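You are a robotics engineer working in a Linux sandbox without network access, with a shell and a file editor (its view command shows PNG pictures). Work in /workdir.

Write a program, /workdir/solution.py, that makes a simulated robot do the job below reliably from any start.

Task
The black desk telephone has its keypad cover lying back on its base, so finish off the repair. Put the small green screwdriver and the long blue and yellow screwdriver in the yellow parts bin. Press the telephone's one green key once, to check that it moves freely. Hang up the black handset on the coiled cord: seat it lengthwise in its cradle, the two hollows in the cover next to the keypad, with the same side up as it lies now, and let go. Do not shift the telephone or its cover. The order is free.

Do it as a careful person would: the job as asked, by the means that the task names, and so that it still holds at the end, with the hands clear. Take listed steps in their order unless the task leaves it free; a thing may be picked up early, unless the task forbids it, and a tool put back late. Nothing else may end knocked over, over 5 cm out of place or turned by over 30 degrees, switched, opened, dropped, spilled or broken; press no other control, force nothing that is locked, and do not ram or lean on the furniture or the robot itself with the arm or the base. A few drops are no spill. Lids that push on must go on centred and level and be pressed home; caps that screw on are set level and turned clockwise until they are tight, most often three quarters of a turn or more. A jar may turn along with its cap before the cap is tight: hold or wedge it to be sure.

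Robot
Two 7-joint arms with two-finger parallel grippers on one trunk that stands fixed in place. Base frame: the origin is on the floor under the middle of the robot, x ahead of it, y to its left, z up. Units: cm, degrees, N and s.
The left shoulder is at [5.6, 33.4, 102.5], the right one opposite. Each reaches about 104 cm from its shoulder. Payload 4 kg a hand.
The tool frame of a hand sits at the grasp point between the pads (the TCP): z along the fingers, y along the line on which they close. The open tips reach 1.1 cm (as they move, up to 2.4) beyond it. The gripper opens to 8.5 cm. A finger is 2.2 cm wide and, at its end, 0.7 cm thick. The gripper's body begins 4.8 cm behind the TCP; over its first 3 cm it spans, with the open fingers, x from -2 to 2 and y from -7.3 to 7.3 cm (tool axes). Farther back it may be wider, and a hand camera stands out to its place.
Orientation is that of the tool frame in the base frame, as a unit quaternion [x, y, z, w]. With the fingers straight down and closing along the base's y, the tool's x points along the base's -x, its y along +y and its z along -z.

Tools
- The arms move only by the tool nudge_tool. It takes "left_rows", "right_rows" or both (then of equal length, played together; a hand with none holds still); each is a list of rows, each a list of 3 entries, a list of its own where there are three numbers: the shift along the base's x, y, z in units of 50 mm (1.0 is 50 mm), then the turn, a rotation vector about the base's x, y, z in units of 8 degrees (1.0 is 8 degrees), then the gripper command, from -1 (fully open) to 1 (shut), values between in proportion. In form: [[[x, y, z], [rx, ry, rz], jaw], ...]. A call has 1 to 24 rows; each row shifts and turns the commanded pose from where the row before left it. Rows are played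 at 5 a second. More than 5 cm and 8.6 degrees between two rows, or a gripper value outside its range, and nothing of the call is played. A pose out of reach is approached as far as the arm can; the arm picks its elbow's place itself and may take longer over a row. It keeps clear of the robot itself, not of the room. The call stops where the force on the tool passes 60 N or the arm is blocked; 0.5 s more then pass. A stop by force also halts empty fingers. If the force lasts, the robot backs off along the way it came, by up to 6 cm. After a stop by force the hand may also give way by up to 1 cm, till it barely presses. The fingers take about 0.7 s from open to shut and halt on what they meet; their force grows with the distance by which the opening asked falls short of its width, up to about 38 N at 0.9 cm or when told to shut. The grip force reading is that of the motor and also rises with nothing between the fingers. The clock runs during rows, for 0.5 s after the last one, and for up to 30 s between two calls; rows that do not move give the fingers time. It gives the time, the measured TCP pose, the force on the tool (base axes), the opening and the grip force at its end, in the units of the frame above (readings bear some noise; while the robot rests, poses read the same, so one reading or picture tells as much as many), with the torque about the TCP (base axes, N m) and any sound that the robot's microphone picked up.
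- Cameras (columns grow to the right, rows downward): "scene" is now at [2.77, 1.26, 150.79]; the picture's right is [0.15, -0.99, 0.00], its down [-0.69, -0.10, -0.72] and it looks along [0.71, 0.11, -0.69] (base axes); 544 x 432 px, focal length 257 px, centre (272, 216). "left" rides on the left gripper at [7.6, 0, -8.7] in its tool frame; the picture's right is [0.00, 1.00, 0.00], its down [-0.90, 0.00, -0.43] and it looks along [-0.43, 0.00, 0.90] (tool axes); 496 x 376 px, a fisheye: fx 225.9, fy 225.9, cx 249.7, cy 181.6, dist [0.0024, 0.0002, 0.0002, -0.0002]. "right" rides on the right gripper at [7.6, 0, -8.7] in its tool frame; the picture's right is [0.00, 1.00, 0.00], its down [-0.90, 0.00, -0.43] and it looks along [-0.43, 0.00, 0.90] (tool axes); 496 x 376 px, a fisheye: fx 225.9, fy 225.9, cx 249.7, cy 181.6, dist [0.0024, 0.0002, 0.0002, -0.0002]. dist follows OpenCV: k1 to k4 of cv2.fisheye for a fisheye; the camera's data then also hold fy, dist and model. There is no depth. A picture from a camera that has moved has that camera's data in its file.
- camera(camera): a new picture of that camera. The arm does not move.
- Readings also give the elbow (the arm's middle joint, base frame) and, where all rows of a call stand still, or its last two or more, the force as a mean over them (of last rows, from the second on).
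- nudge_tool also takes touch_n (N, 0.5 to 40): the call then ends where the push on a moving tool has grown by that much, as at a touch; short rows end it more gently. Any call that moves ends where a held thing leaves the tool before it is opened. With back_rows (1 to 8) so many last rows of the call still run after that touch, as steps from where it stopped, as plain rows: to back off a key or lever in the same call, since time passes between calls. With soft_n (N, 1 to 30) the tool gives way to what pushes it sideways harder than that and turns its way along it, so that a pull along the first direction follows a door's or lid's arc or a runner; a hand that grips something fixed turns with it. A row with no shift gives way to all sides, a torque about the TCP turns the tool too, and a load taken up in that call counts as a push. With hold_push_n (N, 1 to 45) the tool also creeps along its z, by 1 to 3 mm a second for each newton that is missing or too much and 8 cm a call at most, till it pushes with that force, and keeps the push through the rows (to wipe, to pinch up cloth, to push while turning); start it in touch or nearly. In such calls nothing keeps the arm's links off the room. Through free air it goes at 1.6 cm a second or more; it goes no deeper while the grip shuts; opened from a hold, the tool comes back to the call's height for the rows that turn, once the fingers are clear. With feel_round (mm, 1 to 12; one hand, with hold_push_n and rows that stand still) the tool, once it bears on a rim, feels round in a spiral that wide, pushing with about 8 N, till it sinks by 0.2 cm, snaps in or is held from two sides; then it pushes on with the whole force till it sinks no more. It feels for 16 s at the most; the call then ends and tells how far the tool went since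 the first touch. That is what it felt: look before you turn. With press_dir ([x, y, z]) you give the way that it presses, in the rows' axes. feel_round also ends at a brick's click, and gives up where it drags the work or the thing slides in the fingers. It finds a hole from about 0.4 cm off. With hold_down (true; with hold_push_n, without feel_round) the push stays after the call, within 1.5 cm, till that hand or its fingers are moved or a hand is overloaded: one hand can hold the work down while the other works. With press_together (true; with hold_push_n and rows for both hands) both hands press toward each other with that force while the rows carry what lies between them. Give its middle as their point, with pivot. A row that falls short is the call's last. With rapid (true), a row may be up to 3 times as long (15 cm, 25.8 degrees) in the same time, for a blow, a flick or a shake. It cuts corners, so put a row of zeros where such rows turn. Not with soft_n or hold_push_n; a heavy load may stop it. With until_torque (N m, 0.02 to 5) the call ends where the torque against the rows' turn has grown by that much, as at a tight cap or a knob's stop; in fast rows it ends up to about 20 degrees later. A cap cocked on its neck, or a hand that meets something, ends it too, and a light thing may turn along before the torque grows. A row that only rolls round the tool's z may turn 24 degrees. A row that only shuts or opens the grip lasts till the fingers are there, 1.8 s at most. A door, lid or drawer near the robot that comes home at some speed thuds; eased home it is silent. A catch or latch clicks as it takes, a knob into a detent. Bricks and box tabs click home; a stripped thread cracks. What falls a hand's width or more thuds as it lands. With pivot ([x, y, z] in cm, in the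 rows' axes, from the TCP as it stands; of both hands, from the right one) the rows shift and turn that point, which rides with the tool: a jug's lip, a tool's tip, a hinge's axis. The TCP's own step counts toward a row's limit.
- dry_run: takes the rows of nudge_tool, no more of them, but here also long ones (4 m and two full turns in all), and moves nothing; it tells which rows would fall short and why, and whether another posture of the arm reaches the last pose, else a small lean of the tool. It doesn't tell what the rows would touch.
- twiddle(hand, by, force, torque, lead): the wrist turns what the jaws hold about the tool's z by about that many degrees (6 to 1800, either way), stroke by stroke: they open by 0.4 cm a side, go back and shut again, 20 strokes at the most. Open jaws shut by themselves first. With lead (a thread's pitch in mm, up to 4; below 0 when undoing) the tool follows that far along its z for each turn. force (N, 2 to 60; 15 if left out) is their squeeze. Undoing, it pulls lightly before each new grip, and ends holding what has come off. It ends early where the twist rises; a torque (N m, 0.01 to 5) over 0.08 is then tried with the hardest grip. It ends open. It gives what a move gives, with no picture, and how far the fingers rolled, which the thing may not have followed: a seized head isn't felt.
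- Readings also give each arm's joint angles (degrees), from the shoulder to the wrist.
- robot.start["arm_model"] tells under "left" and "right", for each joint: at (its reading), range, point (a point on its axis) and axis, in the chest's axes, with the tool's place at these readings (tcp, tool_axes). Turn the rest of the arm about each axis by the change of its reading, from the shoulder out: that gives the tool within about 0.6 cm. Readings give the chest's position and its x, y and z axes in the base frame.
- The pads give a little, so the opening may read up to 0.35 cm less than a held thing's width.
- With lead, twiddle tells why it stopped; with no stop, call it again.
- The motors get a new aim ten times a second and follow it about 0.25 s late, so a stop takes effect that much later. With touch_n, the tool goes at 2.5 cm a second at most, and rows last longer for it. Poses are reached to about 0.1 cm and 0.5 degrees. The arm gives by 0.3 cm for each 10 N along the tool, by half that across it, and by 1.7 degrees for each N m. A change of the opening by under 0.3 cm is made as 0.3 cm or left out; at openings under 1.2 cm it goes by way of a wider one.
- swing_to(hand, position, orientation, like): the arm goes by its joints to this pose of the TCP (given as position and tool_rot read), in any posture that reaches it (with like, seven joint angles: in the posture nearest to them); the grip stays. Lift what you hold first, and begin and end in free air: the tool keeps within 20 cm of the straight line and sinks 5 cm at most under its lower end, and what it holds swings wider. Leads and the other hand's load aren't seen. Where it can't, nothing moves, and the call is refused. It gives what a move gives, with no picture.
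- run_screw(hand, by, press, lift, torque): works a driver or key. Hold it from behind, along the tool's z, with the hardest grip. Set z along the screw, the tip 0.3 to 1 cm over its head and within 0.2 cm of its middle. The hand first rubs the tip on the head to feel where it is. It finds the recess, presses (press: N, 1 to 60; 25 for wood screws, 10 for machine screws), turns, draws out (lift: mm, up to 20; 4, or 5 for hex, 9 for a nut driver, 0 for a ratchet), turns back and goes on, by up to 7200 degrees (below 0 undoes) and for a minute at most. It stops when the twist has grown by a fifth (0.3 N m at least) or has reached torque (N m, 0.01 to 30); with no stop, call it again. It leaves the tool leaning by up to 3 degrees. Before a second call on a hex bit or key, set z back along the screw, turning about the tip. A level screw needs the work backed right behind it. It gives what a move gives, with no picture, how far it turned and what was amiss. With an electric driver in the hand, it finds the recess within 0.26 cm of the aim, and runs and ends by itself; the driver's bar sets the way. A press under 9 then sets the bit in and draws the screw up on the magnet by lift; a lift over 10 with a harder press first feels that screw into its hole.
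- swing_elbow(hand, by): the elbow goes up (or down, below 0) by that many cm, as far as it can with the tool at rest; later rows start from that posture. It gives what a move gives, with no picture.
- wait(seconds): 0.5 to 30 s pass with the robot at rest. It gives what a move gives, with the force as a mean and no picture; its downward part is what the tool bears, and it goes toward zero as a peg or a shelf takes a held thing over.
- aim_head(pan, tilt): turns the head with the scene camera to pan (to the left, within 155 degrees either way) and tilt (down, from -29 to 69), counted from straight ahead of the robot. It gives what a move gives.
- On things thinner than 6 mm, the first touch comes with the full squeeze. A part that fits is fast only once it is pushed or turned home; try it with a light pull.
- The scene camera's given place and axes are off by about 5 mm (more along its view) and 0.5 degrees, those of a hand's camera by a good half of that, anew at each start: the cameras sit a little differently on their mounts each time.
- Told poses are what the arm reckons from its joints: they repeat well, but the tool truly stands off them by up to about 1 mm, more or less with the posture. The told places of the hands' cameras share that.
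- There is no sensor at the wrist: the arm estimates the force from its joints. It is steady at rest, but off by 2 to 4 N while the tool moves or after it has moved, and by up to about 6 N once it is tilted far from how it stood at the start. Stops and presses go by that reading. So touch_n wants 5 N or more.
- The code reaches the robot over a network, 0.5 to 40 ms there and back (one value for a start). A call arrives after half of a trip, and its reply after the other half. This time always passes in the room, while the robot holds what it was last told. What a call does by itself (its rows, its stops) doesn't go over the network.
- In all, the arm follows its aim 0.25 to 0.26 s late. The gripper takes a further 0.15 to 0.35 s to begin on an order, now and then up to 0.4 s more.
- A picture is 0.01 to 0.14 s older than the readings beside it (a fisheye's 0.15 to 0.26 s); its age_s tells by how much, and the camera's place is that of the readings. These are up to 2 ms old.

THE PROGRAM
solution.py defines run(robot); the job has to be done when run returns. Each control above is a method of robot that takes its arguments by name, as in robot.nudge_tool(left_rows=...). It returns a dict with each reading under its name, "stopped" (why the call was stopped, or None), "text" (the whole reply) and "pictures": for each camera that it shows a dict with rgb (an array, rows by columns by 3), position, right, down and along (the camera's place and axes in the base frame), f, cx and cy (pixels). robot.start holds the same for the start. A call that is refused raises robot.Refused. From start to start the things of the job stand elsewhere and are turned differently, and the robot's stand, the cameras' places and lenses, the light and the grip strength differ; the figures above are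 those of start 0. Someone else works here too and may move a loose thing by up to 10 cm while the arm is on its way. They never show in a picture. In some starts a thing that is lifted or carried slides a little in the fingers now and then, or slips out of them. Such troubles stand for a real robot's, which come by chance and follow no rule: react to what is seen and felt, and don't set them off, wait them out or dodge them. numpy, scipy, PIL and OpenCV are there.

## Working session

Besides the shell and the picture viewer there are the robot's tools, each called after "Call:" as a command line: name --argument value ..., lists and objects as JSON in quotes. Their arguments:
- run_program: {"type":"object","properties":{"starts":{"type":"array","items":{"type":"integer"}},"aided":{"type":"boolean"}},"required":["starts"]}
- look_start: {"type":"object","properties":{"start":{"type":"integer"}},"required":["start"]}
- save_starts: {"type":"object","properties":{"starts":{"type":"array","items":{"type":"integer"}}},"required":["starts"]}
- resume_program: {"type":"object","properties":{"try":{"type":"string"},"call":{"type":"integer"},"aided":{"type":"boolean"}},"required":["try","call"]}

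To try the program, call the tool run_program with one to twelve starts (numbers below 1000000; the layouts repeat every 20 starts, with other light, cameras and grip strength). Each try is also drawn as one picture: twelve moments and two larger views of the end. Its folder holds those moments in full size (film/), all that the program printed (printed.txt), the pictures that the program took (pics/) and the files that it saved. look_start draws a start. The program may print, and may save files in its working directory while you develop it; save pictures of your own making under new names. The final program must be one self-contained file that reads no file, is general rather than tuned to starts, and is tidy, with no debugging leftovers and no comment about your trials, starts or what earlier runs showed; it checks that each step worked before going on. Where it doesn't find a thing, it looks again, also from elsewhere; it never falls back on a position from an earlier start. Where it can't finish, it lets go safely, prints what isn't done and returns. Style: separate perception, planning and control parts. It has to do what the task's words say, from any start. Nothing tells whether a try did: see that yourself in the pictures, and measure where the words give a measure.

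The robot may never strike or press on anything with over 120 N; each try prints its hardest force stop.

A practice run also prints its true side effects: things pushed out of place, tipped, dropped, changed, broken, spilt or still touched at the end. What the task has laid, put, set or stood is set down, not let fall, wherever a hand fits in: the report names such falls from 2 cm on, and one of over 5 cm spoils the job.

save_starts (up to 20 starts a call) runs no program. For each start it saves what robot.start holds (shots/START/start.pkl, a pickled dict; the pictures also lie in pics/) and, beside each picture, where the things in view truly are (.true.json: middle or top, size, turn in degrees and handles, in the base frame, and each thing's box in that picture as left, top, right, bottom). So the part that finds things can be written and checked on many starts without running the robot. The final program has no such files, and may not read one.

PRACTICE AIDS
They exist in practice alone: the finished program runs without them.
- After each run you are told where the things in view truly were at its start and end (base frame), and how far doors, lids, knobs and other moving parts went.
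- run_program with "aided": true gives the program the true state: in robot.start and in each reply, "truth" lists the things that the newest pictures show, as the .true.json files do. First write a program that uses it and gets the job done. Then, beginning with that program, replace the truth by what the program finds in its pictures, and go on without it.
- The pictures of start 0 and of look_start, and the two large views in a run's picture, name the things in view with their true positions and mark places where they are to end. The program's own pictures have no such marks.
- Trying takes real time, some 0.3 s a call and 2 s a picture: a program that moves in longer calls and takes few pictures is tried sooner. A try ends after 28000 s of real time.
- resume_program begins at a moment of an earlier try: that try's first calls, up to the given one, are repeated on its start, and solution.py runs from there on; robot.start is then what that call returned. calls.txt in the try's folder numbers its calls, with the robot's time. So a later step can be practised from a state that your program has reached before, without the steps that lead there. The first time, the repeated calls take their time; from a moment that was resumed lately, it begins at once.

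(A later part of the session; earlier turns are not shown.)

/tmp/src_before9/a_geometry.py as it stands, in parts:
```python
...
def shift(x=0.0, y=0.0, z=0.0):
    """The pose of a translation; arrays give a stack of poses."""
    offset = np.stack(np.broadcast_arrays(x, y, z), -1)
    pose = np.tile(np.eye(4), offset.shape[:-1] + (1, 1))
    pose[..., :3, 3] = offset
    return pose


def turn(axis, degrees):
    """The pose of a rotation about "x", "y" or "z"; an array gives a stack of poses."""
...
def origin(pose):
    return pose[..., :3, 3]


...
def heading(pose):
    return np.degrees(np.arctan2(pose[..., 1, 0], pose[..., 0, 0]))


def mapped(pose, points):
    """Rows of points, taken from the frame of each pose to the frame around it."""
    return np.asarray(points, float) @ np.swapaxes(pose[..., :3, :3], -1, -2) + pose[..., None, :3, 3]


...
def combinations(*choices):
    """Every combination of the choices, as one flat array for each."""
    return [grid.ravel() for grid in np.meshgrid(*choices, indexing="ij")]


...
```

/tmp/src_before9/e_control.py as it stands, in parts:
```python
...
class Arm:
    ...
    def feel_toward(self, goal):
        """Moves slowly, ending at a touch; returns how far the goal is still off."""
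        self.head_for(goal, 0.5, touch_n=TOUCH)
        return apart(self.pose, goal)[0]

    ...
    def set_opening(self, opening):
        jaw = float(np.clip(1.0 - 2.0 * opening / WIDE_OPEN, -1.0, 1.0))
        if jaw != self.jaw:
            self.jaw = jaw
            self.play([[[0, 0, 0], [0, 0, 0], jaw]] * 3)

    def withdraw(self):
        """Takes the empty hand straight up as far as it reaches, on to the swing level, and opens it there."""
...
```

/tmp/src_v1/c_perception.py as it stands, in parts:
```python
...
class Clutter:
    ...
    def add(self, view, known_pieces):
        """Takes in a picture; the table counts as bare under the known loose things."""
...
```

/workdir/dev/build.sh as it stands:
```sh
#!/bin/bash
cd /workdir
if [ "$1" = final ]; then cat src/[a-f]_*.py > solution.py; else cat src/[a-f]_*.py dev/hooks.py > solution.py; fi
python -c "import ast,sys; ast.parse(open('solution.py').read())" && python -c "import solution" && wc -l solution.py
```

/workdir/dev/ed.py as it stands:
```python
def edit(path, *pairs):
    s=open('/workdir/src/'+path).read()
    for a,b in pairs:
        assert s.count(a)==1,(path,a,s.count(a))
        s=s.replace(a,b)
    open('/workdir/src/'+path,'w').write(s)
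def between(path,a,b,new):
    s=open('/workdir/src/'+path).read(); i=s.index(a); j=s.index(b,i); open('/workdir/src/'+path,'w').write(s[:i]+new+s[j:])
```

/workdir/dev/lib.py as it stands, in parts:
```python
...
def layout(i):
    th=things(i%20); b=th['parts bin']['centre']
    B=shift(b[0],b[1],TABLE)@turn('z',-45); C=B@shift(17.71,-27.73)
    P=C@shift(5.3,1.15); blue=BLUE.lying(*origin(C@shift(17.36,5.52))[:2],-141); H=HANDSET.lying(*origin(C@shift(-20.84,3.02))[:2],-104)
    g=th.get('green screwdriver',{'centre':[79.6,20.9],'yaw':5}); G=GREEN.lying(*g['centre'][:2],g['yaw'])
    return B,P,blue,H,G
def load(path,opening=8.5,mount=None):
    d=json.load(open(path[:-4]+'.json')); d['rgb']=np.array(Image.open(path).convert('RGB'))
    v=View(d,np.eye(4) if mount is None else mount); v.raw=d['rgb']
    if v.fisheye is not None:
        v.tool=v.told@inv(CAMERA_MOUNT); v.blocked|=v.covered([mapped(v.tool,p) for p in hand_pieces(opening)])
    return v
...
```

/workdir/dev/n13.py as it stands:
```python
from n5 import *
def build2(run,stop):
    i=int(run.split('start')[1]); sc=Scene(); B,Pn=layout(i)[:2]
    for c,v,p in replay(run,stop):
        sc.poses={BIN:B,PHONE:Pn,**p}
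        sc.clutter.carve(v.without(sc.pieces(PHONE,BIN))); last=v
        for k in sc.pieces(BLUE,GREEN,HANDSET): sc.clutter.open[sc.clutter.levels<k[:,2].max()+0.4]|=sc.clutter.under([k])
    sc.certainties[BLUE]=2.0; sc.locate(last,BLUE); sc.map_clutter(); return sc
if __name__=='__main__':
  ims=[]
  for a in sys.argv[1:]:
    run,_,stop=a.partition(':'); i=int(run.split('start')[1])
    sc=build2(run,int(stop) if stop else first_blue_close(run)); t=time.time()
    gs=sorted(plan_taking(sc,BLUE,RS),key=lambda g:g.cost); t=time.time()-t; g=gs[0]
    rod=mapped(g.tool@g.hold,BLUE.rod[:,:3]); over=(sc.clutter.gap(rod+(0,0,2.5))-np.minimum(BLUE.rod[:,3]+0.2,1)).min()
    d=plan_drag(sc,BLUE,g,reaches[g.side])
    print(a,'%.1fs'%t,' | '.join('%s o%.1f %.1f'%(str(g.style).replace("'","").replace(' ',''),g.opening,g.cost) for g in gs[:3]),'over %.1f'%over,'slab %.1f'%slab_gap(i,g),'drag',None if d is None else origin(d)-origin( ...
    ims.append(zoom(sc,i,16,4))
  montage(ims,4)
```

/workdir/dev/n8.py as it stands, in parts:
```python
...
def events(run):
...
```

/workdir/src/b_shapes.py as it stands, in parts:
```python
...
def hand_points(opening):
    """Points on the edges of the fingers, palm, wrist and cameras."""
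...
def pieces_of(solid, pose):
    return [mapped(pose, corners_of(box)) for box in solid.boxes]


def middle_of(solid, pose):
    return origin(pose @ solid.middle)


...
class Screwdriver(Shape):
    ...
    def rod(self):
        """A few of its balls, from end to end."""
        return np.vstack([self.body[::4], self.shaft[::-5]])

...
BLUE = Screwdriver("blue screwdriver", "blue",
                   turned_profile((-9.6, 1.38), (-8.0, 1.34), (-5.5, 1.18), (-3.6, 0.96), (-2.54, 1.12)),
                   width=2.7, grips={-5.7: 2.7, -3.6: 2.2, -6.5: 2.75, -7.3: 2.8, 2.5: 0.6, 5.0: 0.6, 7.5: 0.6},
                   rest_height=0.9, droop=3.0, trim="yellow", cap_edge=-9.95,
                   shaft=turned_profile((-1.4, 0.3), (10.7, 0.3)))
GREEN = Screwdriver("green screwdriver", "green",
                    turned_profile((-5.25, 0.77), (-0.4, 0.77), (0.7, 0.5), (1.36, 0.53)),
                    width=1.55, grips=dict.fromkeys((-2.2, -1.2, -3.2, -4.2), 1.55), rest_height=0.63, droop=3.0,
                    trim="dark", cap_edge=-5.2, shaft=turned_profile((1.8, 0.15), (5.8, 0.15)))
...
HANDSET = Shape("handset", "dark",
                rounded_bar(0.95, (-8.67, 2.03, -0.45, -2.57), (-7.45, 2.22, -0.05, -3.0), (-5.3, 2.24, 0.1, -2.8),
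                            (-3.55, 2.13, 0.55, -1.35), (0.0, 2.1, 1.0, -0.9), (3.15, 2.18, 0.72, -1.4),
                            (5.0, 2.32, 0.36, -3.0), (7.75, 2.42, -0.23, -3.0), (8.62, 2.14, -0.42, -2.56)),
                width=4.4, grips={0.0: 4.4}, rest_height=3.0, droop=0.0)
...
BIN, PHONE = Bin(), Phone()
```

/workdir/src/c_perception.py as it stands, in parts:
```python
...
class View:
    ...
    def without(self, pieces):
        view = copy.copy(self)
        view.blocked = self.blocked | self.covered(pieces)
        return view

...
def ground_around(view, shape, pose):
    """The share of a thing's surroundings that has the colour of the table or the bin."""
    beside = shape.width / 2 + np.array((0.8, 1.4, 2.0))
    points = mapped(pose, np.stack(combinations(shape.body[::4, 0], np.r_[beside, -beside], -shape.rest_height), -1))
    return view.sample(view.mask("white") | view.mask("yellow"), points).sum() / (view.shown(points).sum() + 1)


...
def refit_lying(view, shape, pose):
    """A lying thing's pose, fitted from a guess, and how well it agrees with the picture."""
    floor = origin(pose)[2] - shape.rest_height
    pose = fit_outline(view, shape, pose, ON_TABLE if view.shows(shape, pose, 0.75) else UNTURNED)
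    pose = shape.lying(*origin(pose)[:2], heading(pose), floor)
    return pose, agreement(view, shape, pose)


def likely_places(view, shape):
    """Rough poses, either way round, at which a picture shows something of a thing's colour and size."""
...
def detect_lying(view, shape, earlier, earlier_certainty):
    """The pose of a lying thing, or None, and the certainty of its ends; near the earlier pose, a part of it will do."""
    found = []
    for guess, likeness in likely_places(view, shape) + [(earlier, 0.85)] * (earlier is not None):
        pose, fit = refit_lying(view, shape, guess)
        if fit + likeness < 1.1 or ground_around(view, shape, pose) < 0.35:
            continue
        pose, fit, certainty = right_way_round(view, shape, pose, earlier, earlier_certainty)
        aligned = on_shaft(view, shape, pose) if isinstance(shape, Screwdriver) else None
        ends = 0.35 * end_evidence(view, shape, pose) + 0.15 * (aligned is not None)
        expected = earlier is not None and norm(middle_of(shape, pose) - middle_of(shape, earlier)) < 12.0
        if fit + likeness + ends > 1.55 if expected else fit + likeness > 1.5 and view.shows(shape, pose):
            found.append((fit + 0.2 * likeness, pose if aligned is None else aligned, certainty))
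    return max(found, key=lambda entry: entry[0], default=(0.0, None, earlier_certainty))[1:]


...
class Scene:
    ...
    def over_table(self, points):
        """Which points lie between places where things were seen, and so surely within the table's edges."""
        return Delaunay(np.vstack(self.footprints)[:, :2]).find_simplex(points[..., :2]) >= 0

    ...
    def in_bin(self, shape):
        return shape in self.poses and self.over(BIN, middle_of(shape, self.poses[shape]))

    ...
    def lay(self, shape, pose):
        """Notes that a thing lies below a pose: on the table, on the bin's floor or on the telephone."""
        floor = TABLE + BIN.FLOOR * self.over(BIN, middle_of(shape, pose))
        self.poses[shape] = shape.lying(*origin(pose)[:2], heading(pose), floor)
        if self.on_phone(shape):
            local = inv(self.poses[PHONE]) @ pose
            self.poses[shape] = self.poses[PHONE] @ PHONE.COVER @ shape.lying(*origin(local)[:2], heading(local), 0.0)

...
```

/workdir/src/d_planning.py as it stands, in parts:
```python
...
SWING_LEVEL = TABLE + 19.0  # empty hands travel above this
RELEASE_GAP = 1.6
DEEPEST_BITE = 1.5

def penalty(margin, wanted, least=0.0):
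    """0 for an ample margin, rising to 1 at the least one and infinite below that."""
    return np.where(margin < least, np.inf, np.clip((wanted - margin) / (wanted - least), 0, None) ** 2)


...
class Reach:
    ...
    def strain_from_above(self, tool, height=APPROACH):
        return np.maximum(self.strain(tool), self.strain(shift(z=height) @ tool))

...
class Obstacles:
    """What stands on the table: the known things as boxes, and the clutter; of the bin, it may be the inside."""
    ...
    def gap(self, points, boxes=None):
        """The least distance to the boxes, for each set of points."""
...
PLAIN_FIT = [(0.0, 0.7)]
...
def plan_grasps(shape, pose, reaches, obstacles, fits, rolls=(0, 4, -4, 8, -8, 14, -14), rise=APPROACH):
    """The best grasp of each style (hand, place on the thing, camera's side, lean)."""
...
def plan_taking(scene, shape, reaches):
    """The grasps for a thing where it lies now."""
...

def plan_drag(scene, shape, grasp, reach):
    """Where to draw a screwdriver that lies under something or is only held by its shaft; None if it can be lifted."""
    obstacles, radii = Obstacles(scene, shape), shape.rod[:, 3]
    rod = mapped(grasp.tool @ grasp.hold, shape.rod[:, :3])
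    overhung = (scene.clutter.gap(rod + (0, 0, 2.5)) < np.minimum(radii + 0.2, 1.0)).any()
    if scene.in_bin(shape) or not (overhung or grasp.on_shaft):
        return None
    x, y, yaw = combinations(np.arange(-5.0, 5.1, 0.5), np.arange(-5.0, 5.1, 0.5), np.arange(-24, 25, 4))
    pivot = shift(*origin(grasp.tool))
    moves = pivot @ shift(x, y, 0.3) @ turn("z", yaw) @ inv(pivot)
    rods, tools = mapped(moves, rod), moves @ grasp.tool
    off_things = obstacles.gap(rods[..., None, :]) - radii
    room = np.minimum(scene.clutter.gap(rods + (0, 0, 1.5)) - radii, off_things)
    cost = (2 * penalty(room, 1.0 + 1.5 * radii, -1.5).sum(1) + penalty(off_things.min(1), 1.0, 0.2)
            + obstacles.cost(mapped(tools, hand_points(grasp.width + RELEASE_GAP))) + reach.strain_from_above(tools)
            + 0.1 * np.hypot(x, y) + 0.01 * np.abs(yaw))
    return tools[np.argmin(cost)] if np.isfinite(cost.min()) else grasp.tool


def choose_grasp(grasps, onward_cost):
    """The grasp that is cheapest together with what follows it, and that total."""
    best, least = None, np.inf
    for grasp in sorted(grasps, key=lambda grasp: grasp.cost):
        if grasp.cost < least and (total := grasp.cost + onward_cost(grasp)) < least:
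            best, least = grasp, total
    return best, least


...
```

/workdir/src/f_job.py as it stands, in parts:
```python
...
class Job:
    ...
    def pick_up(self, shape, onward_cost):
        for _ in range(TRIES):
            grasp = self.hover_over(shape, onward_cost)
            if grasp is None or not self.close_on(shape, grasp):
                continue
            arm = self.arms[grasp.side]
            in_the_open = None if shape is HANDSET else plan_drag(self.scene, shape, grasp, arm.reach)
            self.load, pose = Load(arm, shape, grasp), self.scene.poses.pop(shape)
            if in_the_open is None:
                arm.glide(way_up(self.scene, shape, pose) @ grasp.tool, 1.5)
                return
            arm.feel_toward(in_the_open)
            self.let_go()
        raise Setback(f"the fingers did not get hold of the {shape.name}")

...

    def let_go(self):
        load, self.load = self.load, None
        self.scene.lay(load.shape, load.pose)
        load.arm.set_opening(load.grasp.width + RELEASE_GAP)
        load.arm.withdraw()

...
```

```bash
cd /workdir && cp -r src /tmp/src_before10 && cat dev/ed.py && ls dev && cat dev/n14.py && cat dev/n8.py | head -40
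```

```text
def edit(path, *pairs):
    s=open('/workdir/src/'+path).read()
    for a,b in pairs:
        assert s.count(a)==1,(path,a,s.count(a))
        s=s.replace(a,b)
    open('/workdir/src/'+path,'w').write(s)
def between(path,a,b,new):
    s=open('/workdir/src/'+path).read(); i=s.index(a); j=s.index(b,i); open('/workdir/src/'+path,'w').write(s[:i]+new+s[j:])
after.py
brief.sh
build.sh
colstat.py
dropper.py
ed.py
exp1.py
exp2.py
exp3.py
exp4.py
exp5.py
expc.py
geo.py
h1.py
h2.py
h3.py
h4.py
h5.py
h6.py
h7.py
h8.py
hooks.py
k1.py
k2.py
k3.py
k4.py
k5.py
k6.py
k7.py
k8.py
kin.py
layouts.py
lib.py
log.sh
m1.py
m2.py
m3.py
m4.py
m5.py
m6.py
mont.py
motion.py
mount2L.npy
mounts2.npz
n1.py
n10.py
n11.py
n12.py
n13.py
n14.py
n2.py
n3.py
n4.py
n5.py
n6.py
n7.py
n8.py
n9.py
p1.py
p2.py
phys1.py
plantest.py
plantest2.py
plantest3.py
slides.py
summ.py
t1.py
t2.py
t3.py
t4.py
t5.py
t6.py
t7.py
t8.py
t9.py
from n13 import *
ims=[]
for a in sys.argv[1:]:
    run,_,stop=a.partition(':'); i=int(run.split('start')[1])
    sc=build2(run,int(stop))
    for k in range(2):
        gs=sorted(plan_taking(sc,BLUE,RS),key=lambda g:g.cost); g=gs[0]; t=time.time()
        d=plan_drag(sc,BLUE,g,reaches[g.side]); t=time.time()-t
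        print(a,'%.1fs'%t,' | '.join('%s o%.1f %.1f'%(str(g.style).replace("'","").replace(' ',''),g.opening,g.cost) for g in gs[:3]),'slab %.1f'%slab_gap(i,g),'drag',None if d is None else (origin(d)-origin(g.tool),wrapped(heading(d)-heading(g.tool))),flush=True)
        ims.append(zoom(sc,i,16,4))
        if d is None: break
        sc.lay(BLUE,d@g.hold); g.tool=d; print('  slab at end %.1f'%slab_gap(i,g))
montage(ims,4)
from k5 import *
S={'blue screwdriver':BLUE,'green screwdriver':GREEN,'handset':HANDSET}
def events(run):
    L=open('/workdir/runs/'+run+'/log.txt').read().splitlines(); w={'L':8.5,'R':8.5}; mounts={}; poses={}; cam=None; parked=None
    for l in L:
        if m:=re.search(r'#(\d+) nudge_tool (.) .* w ([\d.]+)',l): w[m.group(2)]=float(m.group(3))
        if m:=re.search(r'#(\d+) camera (left|right|scene)',l): cam=(int(m.group(1)),m.group(2))
        if m:=re.search(r'> close_on (.*) Grasp',l): held=S[m.group(1)]
        if m:=re.search(r'fit_held.*fitted \((\S+) (\S+) (\S+)\|yaw (\S+)',l): poses[held]=held.lying(float(m.group(1)),float(m.group(2)),float(m.group(4)))
        if m:=re.search(r'(into_bin|plan_onto_table).*thing \((\S+) (\S+) (\S+)\|yaw (\S+)',l): poses[held]=held.lying(float(m.group(2)),float(m.group(3)),float(m.group(5)))
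        if 'keys' in l and '{' in l: mounts=ast.literal_eval(l[l.index('{'):])
        if (m:=re.search(r'locate (blue screwdriver|green screwdriver|handset) (None|\((\S+) (\S+) (\S+)\|yaw (\S+))',l)):
            sh=S[m.group(1)]; res=None if m.group(2)=='None' else sh.lying(float(m.group(3)),float(m.group(4)),float(m.group(6)))
            yield cam,w.get(cam[1][0].upper(),8.5),twist(np.array(mounts.get(cam[1],[0]*6),float)),sh,poses.get(sh),res
            if res is not None: poses[sh]=res
if __name__=='__main__':
  for run in sys.argv[1:]:
    n=0; cert={}; hs=""; d=[]; t=time.time(); last=None
    mine={}
    for cam,w,mt,sh,earlier,res in events(run):
        if sh is not HANDSET: continue
        earlier=mine.get(sh)
        v=load(pic(run,cam[0]),w,mt)
        if sh is HANDSET: v=v.without(pieces_of(PHONE,layout(int(run.split('start')[1]))[1]))
        if earlier is not None and last is not None and 0: pass
        new,cert[sh]=detect_lying(v,sh,earlier,cert.get(sh,0.0)); n+=1
        if sh is HANDSET: hs+=" %d:%s"%(cam[0],"-" if new is None else "%.1f%s"%(cert[sh],"!" if abs(wrapped(heading(new)+104))>30 else ""))
        if new is not None: mine[sh]=new
        if (new is None)!=(res is None) or new is not None and (norm((middle_of(sh,new)-middle_of(sh,res))[:2])>0.5 or abs(wrapped(heading(new)-heading(res)))>3):
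            f=lambda p:'None' if p is None else '(%.1f %.1f %.0f)'%(*middle_of(sh,p)[:2],heading(p))
            print('  ',run,cam[0],sh.name[:5],'earlier',f(earlier),'old',f(res),'new',f(new))
    print(run,hs,n,'%.0fs'%(time.time()-t),flush=True)
```

```bash
cd /workdir/dev && cat > p3.py <<'E'
from n8 import *
for run in sys.argv[1:]:
    seen=set(); n=0
    for cam,w,mt,sh,earlier,res in events(run):
        if cam[0] in seen or cam[1]=='scene' or cam[0]>260: continue
        seen.add(cam[0])
        v0=load(pic(run,cam[0]),w,mt)
        for s in (BLUE,GREEN,HANDSET):
            v=v0.without(pieces_of(PHONE,layout(int(run.split('start')[1]))[1])) if s is HANDSET else v0
            for guess,lik in likely_places(v,s):
                pose,fit=refit_lying(v,s,guess); n+=1
                if fit>0.7 and (g:=ground_around(v,s,pose))<0.35:
                    print(run,cam[0],s.name[:5],'(%.1f %.1f %.0f)'%(*middle_of(s,pose)[:2],heading(pose)),'fit %.2f lik %.2f ground %.2f'%(fit,lik,g),flush=True)
    print(run,n,flush=True)
E
(timeout 560 python p3.py 023_start42 023_start43 023_start45 025_start61 > /tmp/p3a.txt 2>&1 &) ; timeout 560 python p3.py 023_start46 023_start54 023_start57 025_start64 > /tmp/p3b.txt 2>&1; sleep 5; cat /tmp/p3a.txt /tmp/p3b.txt
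```

```text
023_start42 97 blue  (66.1 -38.4 3) fit 0.80 lik 0.62 ground 0.00
023_start42 97 green (70.2 -22.5 132) fit 0.77 lik 0.75 ground 0.14
023_start42 101 green (71.3 -21.2 130) fit 0.73 lik 0.71 ground 0.02
023_start42 65
023_start43 76 blue  (77.2 -49.0 -173) fit 0.75 lik 0.52 ground 0.09
023_start43 153 blue  (61.7 -16.8 39) fit 0.74 lik 0.63 ground 0.00
023_start43 82
023_start45 88 blue  (73.1 -38.3 5) fit 0.86 lik 0.66 ground 0.00
023_start45 88 green (77.2 -22.3 131) fit 0.85 lik 0.82 ground 0.22
023_start45 69
025_start61 105 blue  (73.3 -31.2 3) fit 0.83 lik 0.65 ground 0.00
025_start61 105 green (77.4 -15.2 130) fit 0.84 lik 0.81 ground 0.23
025_start61 137
023_start46 97 blue  (69.5 -41.9 3) fit 0.85 lik 0.66 ground 0.00
023_start46 63
023_start54 83 blue  (69.5 -41.8 2) fit 0.83 lik 0.62 ground 0.00
023_start54 87 blue  (70.1 -40.9 179) fit 0.74 lik 0.61 ground 0.01
023_start54 128 blue  (54.3 -10.2 41) fit 0.73 lik 0.66 ground 0.00
023_start54 54
023_start57 81 green (73.0 -32.1 48) fit 0.81 lik 0.73 ground 0.07
023_start57 81 green (73.7 -25.4 131) fit 0.74 lik 0.70 ground 0.09
023_start57 65
025_start64 70 blue  (81.3 -1.0 21) fit 0.71 lik 0.63 ground 0.31
025_start64 97 blue  (76.6 -27.9 -0) fit 0.81 lik 0.62 ground 0.00
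025_start64 97 green (80.8 -11.9 130) fit 0.71 lik 0.79 ground 0.19
025_start64 127 green (74.1 -15.0 52) fit 0.81 lik 0.68 ground 0.35
025_start64 158 hands (23.9 28.9 92) fit 0.76 lik 0.61 ground 0.25
025_start64 168
```

```bash
cd /workdir/dev && python - <<'E'
from ed import *
edit('c_perception.py',("if fit + likeness < 1.1 or ground_around(view, shape, pose) < 0.35:","if fit + likeness < 1.1 or (fit < 0.95 and ground_around(view, shape, pose) < 0.35):"))
edit('d_planning.py',("            + 0.1 * np.hypot(x, y) + 0.01 * np.abs(yaw))","            + 4 * (~scene.over_table(rods)).mean(1) + 0.1 * np.hypot(x, y) + 0.01 * np.abs(yaw))"))
E
cat n13.py; grep -n "feel_toward\|close_on True" ../runs/024_start34/log.txt | head -20
```

```text
from n5 import *
def build2(run,stop):
    i=int(run.split('start')[1]); sc=Scene(); B,Pn=layout(i)[:2]
    for c,v,p in replay(run,stop):
        sc.poses={BIN:B,PHONE:Pn,**p}
        sc.clutter.carve(v.without(sc.pieces(PHONE,BIN))); last=v
        for k in sc.pieces(BLUE,GREEN,HANDSET): sc.clutter.open[sc.clutter.levels<k[:,2].max()+0.4]|=sc.clutter.under([k])
    sc.certainties[BLUE]=2.0; sc.locate(last,BLUE); sc.map_clutter(); return sc
if __name__=='__main__':
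  ims=[]
  for a in sys.argv[1:]:
    run,_,stop=a.partition(':'); i=int(run.split('start')[1])
    sc=build2(run,int(stop) if stop else first_blue_close(run)); t=time.time()
    gs=sorted(plan_taking(sc,BLUE,RS),key=lambda g:g.cost); t=time.time()-t; g=gs[0]
    rod=mapped(g.tool@g.hold,BLUE.rod[:,:3]); over=(sc.clutter.gap(rod+(0,0,2.5))-np.minimum(BLUE.rod[:,3]+0.2,1)).min()
    d=plan_drag(sc,BLUE,g,reaches[g.side])
    print(a,'%.1fs'%t,' | '.join('%s o%.1f %.1f'%(str(g.style).replace("'","").replace(' ',''),g.opening,g.cost) for g in gs[:3]),'over %.1f'%over,'slab %.1f'%slab_gap(i,g),'drag',None if d is None else origin(d)-origin(g.tool),flush=True)
    ims.append(zoom(sc,i,16,4))
  montage(ims,4)
96:        > feel_toward (56.24 20.69 78.12|yaw 82.0 pitch -17.9)
99:        < feel_toward 0.08
102:      < close_on True
108:    > feel_toward (56.24 20.68 78.13|yaw 82.0 pitch -17.9)
110:    < feel_toward 0.10
158:      > feel_toward (63.97 -24.94 77.73|yaw 26.0 pitch -5.9)
160:      < feel_toward 0.10
163:    < close_on True
164:    > feel_toward (63.47 -24.44 78.01|yaw 46.0 pitch -5.9)
166:    < feel_toward 0.07
195:      > feel_toward (72.39 -15.70 77.65|yaw -134.5 pitch -0.0)
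197:      < feel_toward 0.07
200:    < close_on True
216:      > feel_toward (68.44 2.45 77.88|yaw 59.7 pitch -0.0)
218:      < feel_toward 0.07
255:      > feel_toward (70.50 5.23 77.49|yaw 60.4 pitch -12.0)
257:      < feel_toward 0.06
261:    < close_on True
280:    > feel_toward (58.28 18.76 86.54|yaw 79.8 pitch -10.2)
282:    < feel_toward 0.03
```

```bash
cd /workdir/dev && sed -i 's/    sc.certainties\[BLUE\]=2.0; sc.locate/    L=layout(i); sc.footprints=pieces_of(BIN,L[0])+pieces_of(PHONE,L[1])+pieces_of(BLUE,L[2])+pieces_of(HANDSET,L[3])+pieces_of(GREEN,L[4]); sc.certainties[BLUE]=2.0; sc.locate/' n13.py && grep -n "camera" ../runs/024_start34/log.txt | sed -n '14,26p' | tr -s ' ' | tr '\n' ' '; sed -n '150,160p' ../runs/024_start34/log.txt | cut -c1-120; timeout 500 python n14.py 026_start65:176 024_start34:93 2>&1 | tail
```

```text
105: #59 camera left 117: #66 camera left 124: #68 camera left 133: #71 camera left 137: #74 camera left 144: #78 camera right 151: #82 camera right 161: #86 camera right 174: #94 camera right 181: #97 camera right 188: #101 camera right 198: #105 camera right 203: #109 camera right       > refine right blue screwdriver Grasp('right', 5.0, 180, 6) open 1.4 cost 7.57 tool (63.90 -24.68 77.71|yaw 24.4 p
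        #82 camera right
          locate blue screwdriver (68.82 -22.99 75.90|yaw -154.8 pitch 3.0)
          locate parts bin None
      < refine Grasp('right', 5.0, 180, 6) open 1.4 cost 7.68 tool (63.97 -24.94 77.71|yaw 26.0 pitch -5.9)
      #83 nudge_tool R t=522 rows 1 at [63.98, -25.04, 85.73] F [-1.1, 0.5, -1.4] w 1.41 j3 -1 | blue  [4.2, -1.2, 10.2]
    < hover_over Grasp('right', 5.0, 180, 6) open 1.4 cost 7.68 tool (63.97 -24.94 77.71|yaw 26.0 pitch -5.9)
    > close_on blue screwdriver Grasp('right', 5.0, 180, 6) open 1.4 cost 7.68 tool (63.97 -24.94 77.71|yaw 26.0 pitch -
      > feel_toward (63.97 -24.94 77.73|yaw 26.0 pitch -5.9)
        #84 nudge_tool R t=527 rows 21 at [63.93, -25.03, 77.7] F [0.4, -0.3, 0.4] w 1.41 j3 0 | blue  [5.1, -0.1, 2.3] 
      < feel_toward 0.10
  File "/workdir/dev/n13.py", line 4, in build2
    for c,v,p in replay(run,stop):
                 ~~~~~~^^^^^^^^^^
  File "/workdir/dev/n5.py", line 19, in replay
    return [(c,load(pic(run,c),o,twist(np.array(mounts[s]))),p) for c,s,o,p in out]
                    ~~~^^^^^^^
  File "/workdir/dev/k1.py", line 11, in pic
    return fs[n]
           ~~^^^
IndexError: list index out of range
```

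```bash
cd /workdir/dev && timeout 500 python n14.py 026_start65:176 2>&1 | tail; ls ../runs/024_start34/pics | head -3; for r in ../runs/0[12]*_start34; do echo $r; done
```

```text
026_start65:176 1.4s (right,7.5,180,18) o1.4 6.0 | (right,7.5,0,-18) o1.4 6.0 | (right,7.5,180,24) o1.4 6.3 slab 0.6 drag (array([-0.5, -1. ,  0.3]), np.float64(-4.0))
  slab at end 0.7
026_start65:176 1.5s (right,7.5,180,12) o1.4 5.4 | (right,7.5,0,-12) o1.4 5.4 | (right,7.5,0,-18) o1.4 5.6 slab 0.6 drag (array([0. , 0. , 0.3]), np.float64(0.0))
  slab at end 0.7
158_scene.json
158_scene.png
161_left.json
../runs/021_start34
../runs/024_start34
```

```bash
cd /workdir/dev && python - <<'E'
from ed import *
between('d_planning.py','    x, y, yaw = combinations(np.arange(-5.0, 5.1, 0.5)','\n\ndef choose_grasp','''    x, y, yaw = combinations(np.arange(-12.0, 12.1, 1.0), np.arange(-5.0, 5.1, 0.5), np.arange(-24, 25, 4))
    frame = shift(*origin(grasp.tool)) @ turn("z", heading(grasp.tool @ grasp.hold))
    halfway, moves = (frame @ shift(share * x, share * y, 0.3) @ turn("z", share * yaw) @ inv(frame) for share in (0.5, 1))
    rods, tools = mapped(moves, rod), moves @ grasp.tool
    off_things = obstacles.gap(rods[..., None, :]) - radii
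    room = np.minimum(scene.clutter.gap(rods + (0, 0, 1.5)) - radii, off_things)
    cost = (2 * penalty(room, 1.0 + 1.5 * radii, -1.5).sum(1) + penalty(off_things.min(1), 1.0, 0.2)
            + obstacles.cost(mapped(tools, hand_points(grasp.width + RELEASE_GAP)))
            + obstacles.cost(mapped(halfway @ grasp.tool, hand_points(grasp.width))) + reach.strain_from_above(tools)
            + 4 * (~scene.over_table(rods)).mean(1) + 0.1 * np.hypot(x, y) + 0.01 * np.abs(yaw))
    return tools[np.argmin(cost)] if np.isfinite(cost.min()) else grasp.tool
''')
E
grep -n "close_on blue\|#.* camera" ../runs/021_start34/log.txt | grep -B1 close_on | tr -s ' ' | cut -c1-110;  timeout 500 python n14.py 026_start65:176 2>&1 | tail
```

```text
171: #90 camera right
177: > close_on blue screwdriver Grasp('right', -5.7, 180, 12) open 3.5 cost 1.98 tool (73.81 -15.01 77.69|yaw
--
217: #113 camera right
223: > close_on blue screwdriver Grasp('right', -7.3, 180, 0) open 3.6 cost 2.31 tool (73.25 -15.48 77.50|yaw 
--
278: #145 camera right
284: > close_on blue screwdriver Grasp('right', -7.3, 180, 18) open 8.5 cost 2.21 tool (76.20 -22.47 77.73|yaw
--
306: #157 camera right
312: > close_on blue screwdriver Grasp('right', -7.3, 180, 6) open 8.5 cost 1.70 tool (76.54 -22.18 77.44|yaw 
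--
336: #171 camera right
342: > close_on blue screwdriver Grasp('right', -6.5, 180, 30) open 8.4 cost 3.15 tool (75.02 -23.16 77.89|yaw
--
366: #185 camera right
372: > close_on blue screwdriver Grasp('right', -6.5, 180, 6) open 8.4 cost 2.16 tool (75.63 -22.58 77.61|yaw 
--
507: #258 camera right
513: > close_on blue screwdriver Grasp('right', 0.8, 180, 12) open 2.0 cost 2.98 tool (67.71 -23.24 77.63|yaw 
--
537: #272 camera right
543: > close_on blue screwdriver Grasp('right', -3.6, 180, 24) open 3.6 cost 1.24 tool (71.49 -21.80 77.77|yaw
--
567: #286 camera right
573: > close_on blue screwdriver Grasp('right', -5.7, 180, 6) open 4.1 cost 0.02 tool (73.93 -20.50 77.45|yaw 
--
608: #303 camera right
614: > close_on blue screwdriver Grasp('right', -6.5, 180, 30) open 4.2 cost 1.45 tool (73.99 -20.52 77.89|yaw
--
658: #329 camera right
664: > close_on blue screwdriver Grasp('right', -3.6, 0, 6) open 3.6 cost 0.72 tool (73.54 -35.48 77.64|yaw 78
--
747: #374 camera right
753: > close_on blue screwdriver Grasp('right', -3.6, 180, 18) open 3.6 cost 0.48 tool (71.54 -21.07 77.61|yaw
--
789: #394 camera right
795: > close_on blue screwdriver Grasp('right', -5.7, 180, 30) open 4.1 cost 1.55 tool (73.11 -20.65 77.89|yaw
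--
830: #411 camera right
836: > close_on blue screwdriver Grasp('right', -5.7, 180, 18) open 4.1 cost 0.15 tool (73.55 -20.26 77.57|yaw
--
966: #473 camera right
972: > close_on blue screwdriver Grasp('right', -3.6, 180, 0) open 3.6 cost 0.22 tool (72.14 -20.85 77.39|yaw 
026_start65:176 3.1s (right,7.5,180,18) o1.4 6.0 | (right,7.5,0,-18) o1.4 6.0 | (right,7.5,180,24) o1.4 6.3 slab 0.6 drag (array([-0.32, -1.07,  0.3 ]), np.float64(-4.0))
  slab at end 0.5
026_start65:176 3.1s (right,7.5,0,-12) o1.4 5.5 | (right,7.5,180,12) o1.4 5.5 | (right,7.5,0,-18) o1.4 5.7 slab 0.4 drag (array([-0. ,  0. ,  0.3]), np.float64(0.0))
  slab at end 0.6
```

View /workdir/view/a.png

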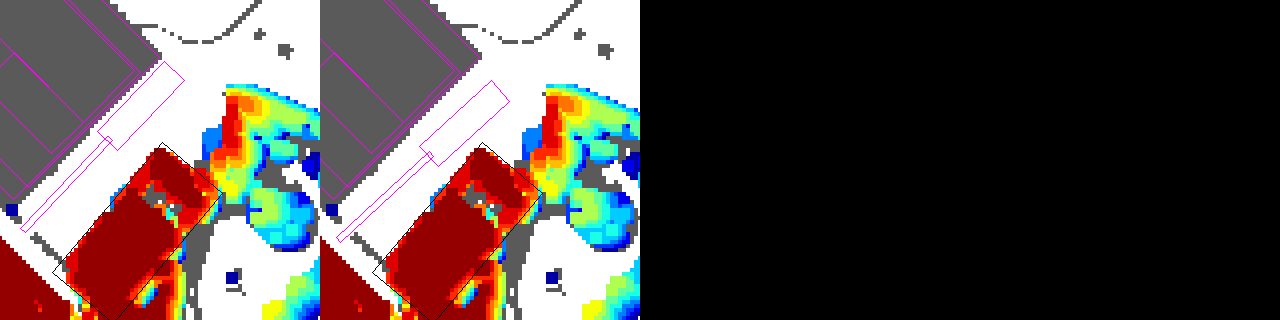

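```bash
cd /workdir/dev && cat n5.py | sed -n 1,45p
```

```text
from k5 import *
import pickle
def replay(run,stop=None):
    """views with the loose things' poses as the program had them"""
    L=open('/workdir/runs/'+run+'/log.txt').read().splitlines(); w={'L':8.5,'R':8.5}; out=[]; mounts={}; poses={}; holding=False
    S={'blue screwdriver':BLUE,'green screwdriver':GREEN,'handset':HANDSET}
    for l in L:
        if m:=re.search(r'#(\d+) nudge_tool (.) .* w ([\d.]+)',l): w[m.group(2)]=float(m.group(3))
        if m:=re.search(r'> (close_on|look_at_load|press_key|check_cradle)',l): holding=True
        if re.search(r'> (find|check_bin|refine)',l): holding=False
        if m:=re.search(r'#(\d+) camera (left|right)',l):
            if stop and int(m.group(1))>stop: break
            if not holding: out.append([int(m.group(1)),m.group(2),w[m.group(2)[0].upper()],dict(poses)])
        if m:=re.search(r'locate (.*) \((\S+) (\S+) (\S+)\|yaw (\S+)',l):
            if m.group(1) in S:
                sh=S[m.group(1)]; poses[sh]=sh.lying(float(m.group(2)),float(m.group(3)),float(m.group(5)))
                if out: out[-1][3]=dict(poses)
        if 'keys' in l and '{' in l: mounts=ast.literal_eval(l[l.index('{'):])
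    return [(c,load(pic(run,c),o,twist(np.array(mounts[s]))),p) for c,s,o,p in out]
def first_blue_close(run):
    last=None
    for l in open('/workdir/runs/'+run+'/log.txt'):
        if m:=re.search(r'#(\d+) camera',l): last=int(m.group(1))
        if '> close_on blue' in l: return last
def build(run,stop):
    i=int(run.split('start')[1]); sc=Scene(); B,Pn=layout(i)[:2]
    for c,v,p in replay(run,stop):
        sc.poses={BIN:B,PHONE:Pn,**p}
        sc.map_clutter(v)
    return sc
def zoom(sc,i,half=16,k=6):
    c=sc.clutter; top=((c.gaps==0)*(c.levels-TABLE)[:,None,None]).max(0)
    im=cv2.applyColorMap(np.uint8(top/5.5*255),cv2.COLORMAP_JET)[...,::-1].copy(); im[(top==0)]=(90,90,90); im[c.open[0]&(top==0)]=255
    im=cv2.resize(im,None,fx=k,fy=k,interpolation=cv2.INTER_NEAREST)
    px=lambda p: np.int32((c.index(np.asarray(p))[:0:-1].T+0.5)*k)
    cv2.polylines(im,[px(mapped(phone_slab(i)[1],[(-8.5,-3.95,0),(8.5,-3.95,0),(8.5,3.95,0),(-8.5,3.95,0)]))],True,(0,0,0),1)
    for p in sc.pieces(*sc.poses): cv2.polylines(im,[cv2.convexHull(px(p))],True,(255,0,255),1)
    m=px([origin(layout(i)[2])+(3,-3,0)])[0]; h=int(half/c.CELL*k)
    im=np.pad(im,((h,h),(h,h),(0,0)))[m[1]:m[1]+2*h,m[0]:m[0]+2*h]
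    return im[::-1]
if __name__=='__main__':
    ims=[]
    for run,stop in [('021_start34',90),('021_start34',145),('021_start34',185),('021_start40',None),('021_start33',None),('021_start31',None)]:
        sc=build(run,stop or first_blue_close(run)); ims.append(zoom(sc,int(run.split('start')[1])))
    montage(ims,3)
```

```bash
cd /workdir/dev && cat > p4.py <<'E'
from n13 import *
import pickle
try: sc=pickle.load(open('/tmp/sc65.pkl','rb')); sc.poses={ {s.name:s for s in (BIN,PHONE,BLUE,GREEN,HANDSET)}[k.name]:v for k,v in sc.poses.items()}
except FileNotFoundError:
    sc=build2('026_start65',176); pickle.dump(sc,open('/tmp/sc65.pkl','wb'))
gs=sorted(plan_taking(sc,BLUE,RS),key=lambda g:g.cost)
for grip in BLUE.grips:
    print(grip,[('%s o%.1f %.1f'%(g.style,g.opening,g.cost)) for g in gs if g.style[1]==grip][:2])
for g in [next(g for g in gs if g.style[1]==k) for k in (7.5,2.5)]:
  shape=BLUE; obstacles, radii = Obstacles(sc, shape), shape.rod[:, 3]; rod = mapped(g.tool @ g.hold, shape.rod[:, :3])
  frame = shift(*origin(g.tool)) @ turn("z", heading(g.tool @ g.hold))
  for x,y,yaw in [(0,0,0),(0,1,0),(0,1,-4),(0,1,-8),(-2,1,0),(-4,1,0),(-6,1,0),(-8,1,0),(-10,1,0),(-12,1,0),(-8,1,8),(4,1,0),(6,1,0)]:
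    m=(frame@shift(x,y,0.3)@turn('z',yaw)@inv(frame))[None]; rods,tools=mapped(m,rod),m@g.tool
    off=obstacles.gap(rods[...,None,:])-radii; room=np.minimum(sc.clutter.gap(rods+(0,0,1.5))-radii,off)
    keep=sc.poses[BLUE]; sc.lay(BLUE,tools[0]@g.hold); hs=[h.cost for h in plan_taking(sc,BLUE,RS) if not h.on_shaft]; sc.poses[BLUE]=keep
    print(g.style[1],(x,y,yaw),'room %.1f off %.1f hand %.1f %.1f over %.1f next %.1f'%(2*penalty(room,1+1.5*radii,-1.5).sum(),penalty(off.min(),1,0.2),obstacles.cost(mapped(tools,hand_points(g.width+RELEASE_GAP)))[0],obstacles.cost(mapped(tools,hand_points(g.width)))[0],4*(~sc.over_table(rods)).mean(),min(hs,default=np.inf)))
E
python p4.py
```

```text
-5.7 []
-3.6 []
-6.5 []
-7.3 []
2.5 ["('right', 2.5, 180, 12) o1.4 6.3", "('right', 2.5, 0, -12) o1.4 6.3"]
5.0 ["('right', 5.0, 0, 0) o1.4 6.4", "('right', 5.0, 180, 0) o1.4 6.4"]
7.5 ["('right', 7.5, 180, 18) o1.4 6.0", "('right', 7.5, 0, -18) o1.4 6.0"]
7.5 (0, 0, 0) room 2.4 off 0.2 hand 1.4 0.2 over 0.0 next inf
7.5 (0, 1, 0) room 0.6 off 0.0 hand 3.0 0.6 over 0.9 next 5.1
7.5 (0, 1, -4) room 0.6 off 0.0 hand 2.5 0.2 over 1.4 next 4.2
7.5 (0, 1, -8) room 1.8 off 0.0 hand 2.3 0.1 over 4.0 next 3.8
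7.5 (-2, 1, 0) room 0.6 off 0.0 hand 5.9 1.4 over 0.6 next 2.0
7.5 (-4, 1, 0) room 0.4 off 0.0 hand 5.3 2.2 over 0.3 next 2.3
7.5 (-6, 1, 0) room 0.2 off 0.0 hand 6.4 2.9 over 0.0 next 1.5
7.5 (-8, 1, 0) room 0.0 off 0.0 hand 7.3 3.4 over 0.0 next 0.7
7.5 (-10, 1, 0) room 0.0 off 0.0 hand 8.7 4.1 over 0.6 next 0.5
7.5 (-12, 1, 0) room 0.0 off 0.0 hand 8.1 4.0 over 0.9 next 0.4
7.5 (-8, 1, 8) room 1.0 off 0.5 hand 6.9 3.9 over 0.0 next 0.4
7.5 (4, 1, 0) room 1.7 off 0.0 hand 15.4 16.0 over 1.7 next 10.7
7.5 (6, 1, 0) room 2.6 off 0.0 hand 28.9 29.8 over 2.0 next 9.2
2.5 (0, 0, 0) room 2.4 off 0.2 hand inf 0.8 over 0.0 next inf
2.5 (0, 1, 0) room 0.6 off 0.0 hand 6.2 2.0 over 0.9 next 5.1
2.5 (0, 1, -4) room 0.4 off 0.0 hand 6.4 1.8 over 0.6 next 3.7
2.5 (0, 1, -8) room 0.8 off 0.0 hand 6.3 1.7 over 0.0 next 6.0
2.5 (-2, 1, 0) room 0.6 off 0.0 hand 6.5 2.5 over 0.6 next 2.0
2.5 (-4, 1, 0) room 0.4 off 0.0 hand 7.5 3.2 over 0.3 next 2.3
2.5 (-6, 1, 0) room 0.2 off 0.0 hand 8.2 4.4 over 0.0 next 1.5
2.5 (-8, 1, 0) room 0.0 off 0.0 hand 5.5 3.5 over 0.0 next 0.7
2.5 (-10, 1, 0) room 0.0 off 0.0 hand 1.9 1.1 over 0.6 next 0.5
2.5 (-12, 1, 0) room 0.0 off 0.0 hand 1.1 0.5 over 0.9 next 0.4
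2.5 (-8, 1, 8) room 0.4 off 0.0 hand 5.7 3.5 over 0.6 next 0.4
2.5 (4, 1, 0) room 1.7 off 0.0 hand 4.8 1.0 over 1.7 next 10.7
2.5 (6, 1, 0) room 2.6 off 0.0 hand 1.9 0.2 over 2.0 next 9.2
```

```bash
cd /workdir/dev && python - <<'E'
from ed import *
between('d_planning.py','def plan_drag','\n\ndef choose_grasp','''def plan_drag(scene, shape, grasp, reach):
    """Where to draw a screwdriver that lies under something or is only held by its shaft; None if it can be lifted."""
    obstacles, radii, taken = Obstacles(scene, shape), shape.rod[:, 3], grasp.tool @ grasp.hold
    overhung = scene.clutter.gap(mapped(taken, shape.rod[:, :3]) + (0, 0, 2.5)) < np.minimum(radii + 0.2, 1.0)
    if scene.in_bin(shape) or not (overhung.any() or grasp.on_shaft):
        return None
    x, y, yaw = combinations(np.arange(-12.0, 12.1, 2.0), np.arange(-5.0, 5.1, 0.5), np.arange(-24, 25, 4))
    frame = shift(*origin(grasp.tool)) @ turn("z", heading(taken))
    halfway, tools = (frame @ shift(share * x, share * y, 0.3) @ turn("z", share * yaw) @ inv(frame) @ grasp.tool
                      for share in (0.5, 1.0))
    things = tools @ grasp.hold
    rods = mapped(things, shape.rod[:, :3])
    off_things = obstacles.gap(rods[..., None, :]) - radii
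    room = np.minimum(scene.clutter.gap(rods + (0, 0, 1.5)) - radii, off_things)
    hand = hand_points(grasp.width + NARROW_GAP)
    cost = (2 * penalty(room, 1.0 + 1.5 * radii, -1.5).sum(1) + penalty(off_things.min(1), 1.0, 0.2)
            + np.maximum(obstacles.cost(mapped(halfway, hand)), obstacles.cost(mapped(tools, hand)))
            + reach.strain_from_above(tools) + 4 * (~scene.over_table(rods)).mean(1)
            + 0.1 * np.hypot(x, y) + 0.01 * np.abs(yaw))

    def with_next_grasp(k):
        lying = shape.lying(*origin(things[k])[:2], heading(things[k]))
        return cost[k] + 2 * min([8.0] + [new.cost for new in plan_grasps(shape, lying, [reach], obstacles, PLAIN_FIT)])

    options = [np.argmin(np.where(x == along, cost, np.inf)) for along in np.unique(x[np.isfinite(cost)])]
    return tools[min(options, key=with_next_grasp)] if options else grasp.tool
''')
edit('d_planning.py',('RELEASE_GAP = 1.6\n','RELEASE_GAP, NARROW_GAP = 1.6, 0.8  # by how much the fingers open to let go, in the open and in a tight place\n'))
edit('f_job.py',('''            arm.feel_toward(in_the_open)
            self.let_go()''','''            arm.feel_toward(in_the_open)
            self.let_go(NARROW_GAP)'''),('def let_go(self):','def let_go(self, gap=RELEASE_GAP):'),('load.arm.set_opening(load.grasp.width + RELEASE_GAP)\n        load.arm.withdraw()','load.arm.set_opening(load.grasp.width + gap)\n        load.arm.withdraw()'))
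E
timeout 570 python n14.py 026_start65:176 021_start34:145 021_start34:185 021_start34:258 2>&1 | tail -20
```

```text
026_start65:176 5.0s (right,7.5,180,18) o1.4 6.0 | (right,7.5,0,-18) o1.4 6.0 | (right,7.5,180,24) o1.4 6.3 slab 0.6 drag (array([6.87, 7.26, 0.3 ]), np.float64(4.0))
  slab at end 0.1
026_start65:176 0.0s (right,-5.7,180,24) o4.1 0.3 | (right,-5.7,0,-24) o4.1 0.3 | (right,-5.7,0,-18) o4.1 0.3 slab 4.1 drag None
021_start34:145 4.5s (right,5.0,180,6) o1.4 6.7 | (right,5.0,180,12) o1.4 6.7 | (right,7.5,180,-6) o1.4 7.0 slab 0.2 drag (array([4.2 , 5.54, 0.3 ]), np.float64(24.0))
  slab at end 0.7
021_start34:145 0.0s (right,-6.5,180,6) o4.2 0.2 | (right,-6.5,0,-6) o4.2 0.2 | (right,-6.5,0,-12) o4.2 0.2 slab 6.1 drag None
021_start34:185 4.9s (right,5.0,180,6) o1.4 5.2 | (right,5.0,180,12) o1.4 5.3 | (right,5.0,180,0) o1.4 5.4 slab -0.1 drag (array([1.24, 2.17, 0.3 ]), np.float64(20.0))
  slab at end 0.4
021_start34:185 0.0s (right,-5.7,180,6) o3.5 0.8 | (right,-5.7,0,-6) o3.5 0.8 | (right,-6.5,0,-6) o3.5 0.8 slab 1.1 drag None
021_start34:258 4.0s (right,-5.7,180,6) o6.0 1.0 | (right,-5.7,180,0) o6.0 1.0 | (right,-5.7,180,12) o6.0 1.0 slab -0.5 drag (array([-0.13,  5.38,  0.3 ]), np.float64(16.0))
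  slab at end 0.6
021_start34:258 0.0s (right,-6.5,180,6) o4.2 0.1 | (right,-6.5,0,-6) o4.2 0.1 | (right,-5.7,180,6) o4.1 0.2 slab 1.4 drag None
```

View /workdir/view/a.png

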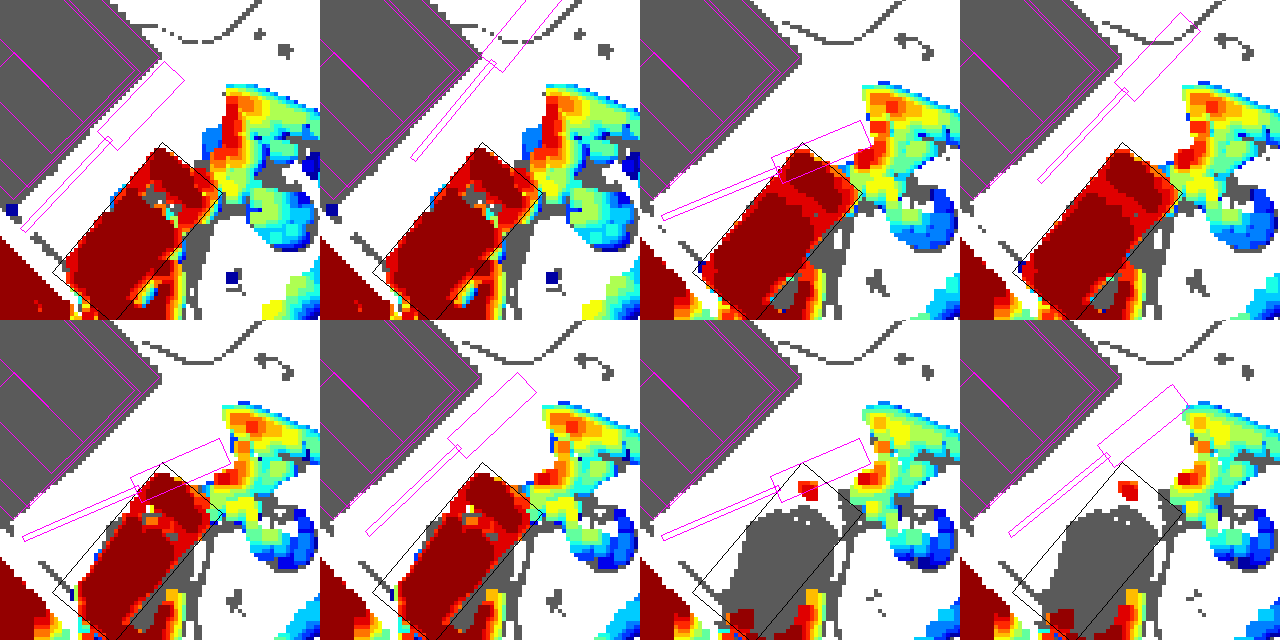

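```bash
cd /workdir && dev/build.sh
```

```text
1983 solution.py
```

Call:
resume_program --try "026_start65" --call 163 --aided true

```text
start 65: the program ran to its end; ended at 901 s after 203 calls; force stops 0; side effects: none; picture: runs/027_start65/film.png
truly, at the start (base frame, cm): green screwdriver middle [79.6, 20.9, 75.6], turned -1.0 degrees; parts bin middle [64.0, 25.8, 81.2], turned -45.0 degrees; blue screwdriver middle [73.1, -14.7, 75.9], turned -141.0 degrees; telephone handset middle [44.3, 10.5, 77.0], turned 166.0 degrees; handset cradle top [56.9, -6.3, 77.7], turned -45.0 degrees; seven key middle [57.6, -12.3, 78.3], slid to -0.0 (shut 0.0, open 0.2); four key middle [58.9, -11.0, 78.5], slid to -0.0 (shut 0.0, open 0.2); hash key middle [59.4, -16.7, 78.2], slid to -0.0 (shut 0.0, open 0.2); telephone cover middle [61.5, -9.3, 78.0], turned -45.0 degrees; strip of black tape middle [37.7, -2.0, 75.0], turned -45.0 degrees; telephone base middle [63.1, -7.8, 76.7], turned -46.0 degrees; coiled cord middle [49.8, 14.0, 75.5]; smartphone middle [73.7, -25.1, 79.5], turned -40.0 degrees
truly, at the end (base frame, cm): green screwdriver middle [61.8, 21.9, 76.0], turned 101.0 degrees; parts bin middle [64.0, 25.8, 81.2], turned -45.0 degrees; blue screwdriver middle [63.6, 26.3, 76.6], turned 18.0 degrees; speaker key middle [61.2, -18.3, 78.2], slid to -0.0 (shut 0.0, open 0.2); telephone handset middle [56.7, -6.5, 79.7], turned -46.0 degrees; handset cradle top [56.8, -6.3, 77.7], turned -45.0 degrees
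truly, parts that move: seven key slides from 0 (shut) to 2 (open) mm: -0 at the start, -0 to -0 on the way, -0 at the end; four key slides from 0 (shut) to 2 (open) mm: -0 at the start, -0 to -0 on the way, -0 at the end; hash key slides from 0 (shut) to 2 (open) mm: -0 at the start, -0 to -0 on the way, -0 at the end; multimeter dial turns from 0 (shut) to 90 (open) degrees: -0 at the start, -0 to -0 on the way, -0 at the end; glue gun trigger slides from 0 (shut) to 11 (open) mm: -0 at the start, -0 to -0 on the way, -0 at the end; speaker key slides from 0 (shut) to 2 (open) mm: -0 at the start, -0 to 1.5 on the way, -0 at the end; delete key slides from 0 (shut) to 2 (open) mm: -0 at the start, -0 to -0 on the way, -0 at the end; memory one key slides from 0 (shut) to 2 (open) mm: -0 at the start, -0 to -0 on the way, -0 at the end
Done.
cpu 148 s
```

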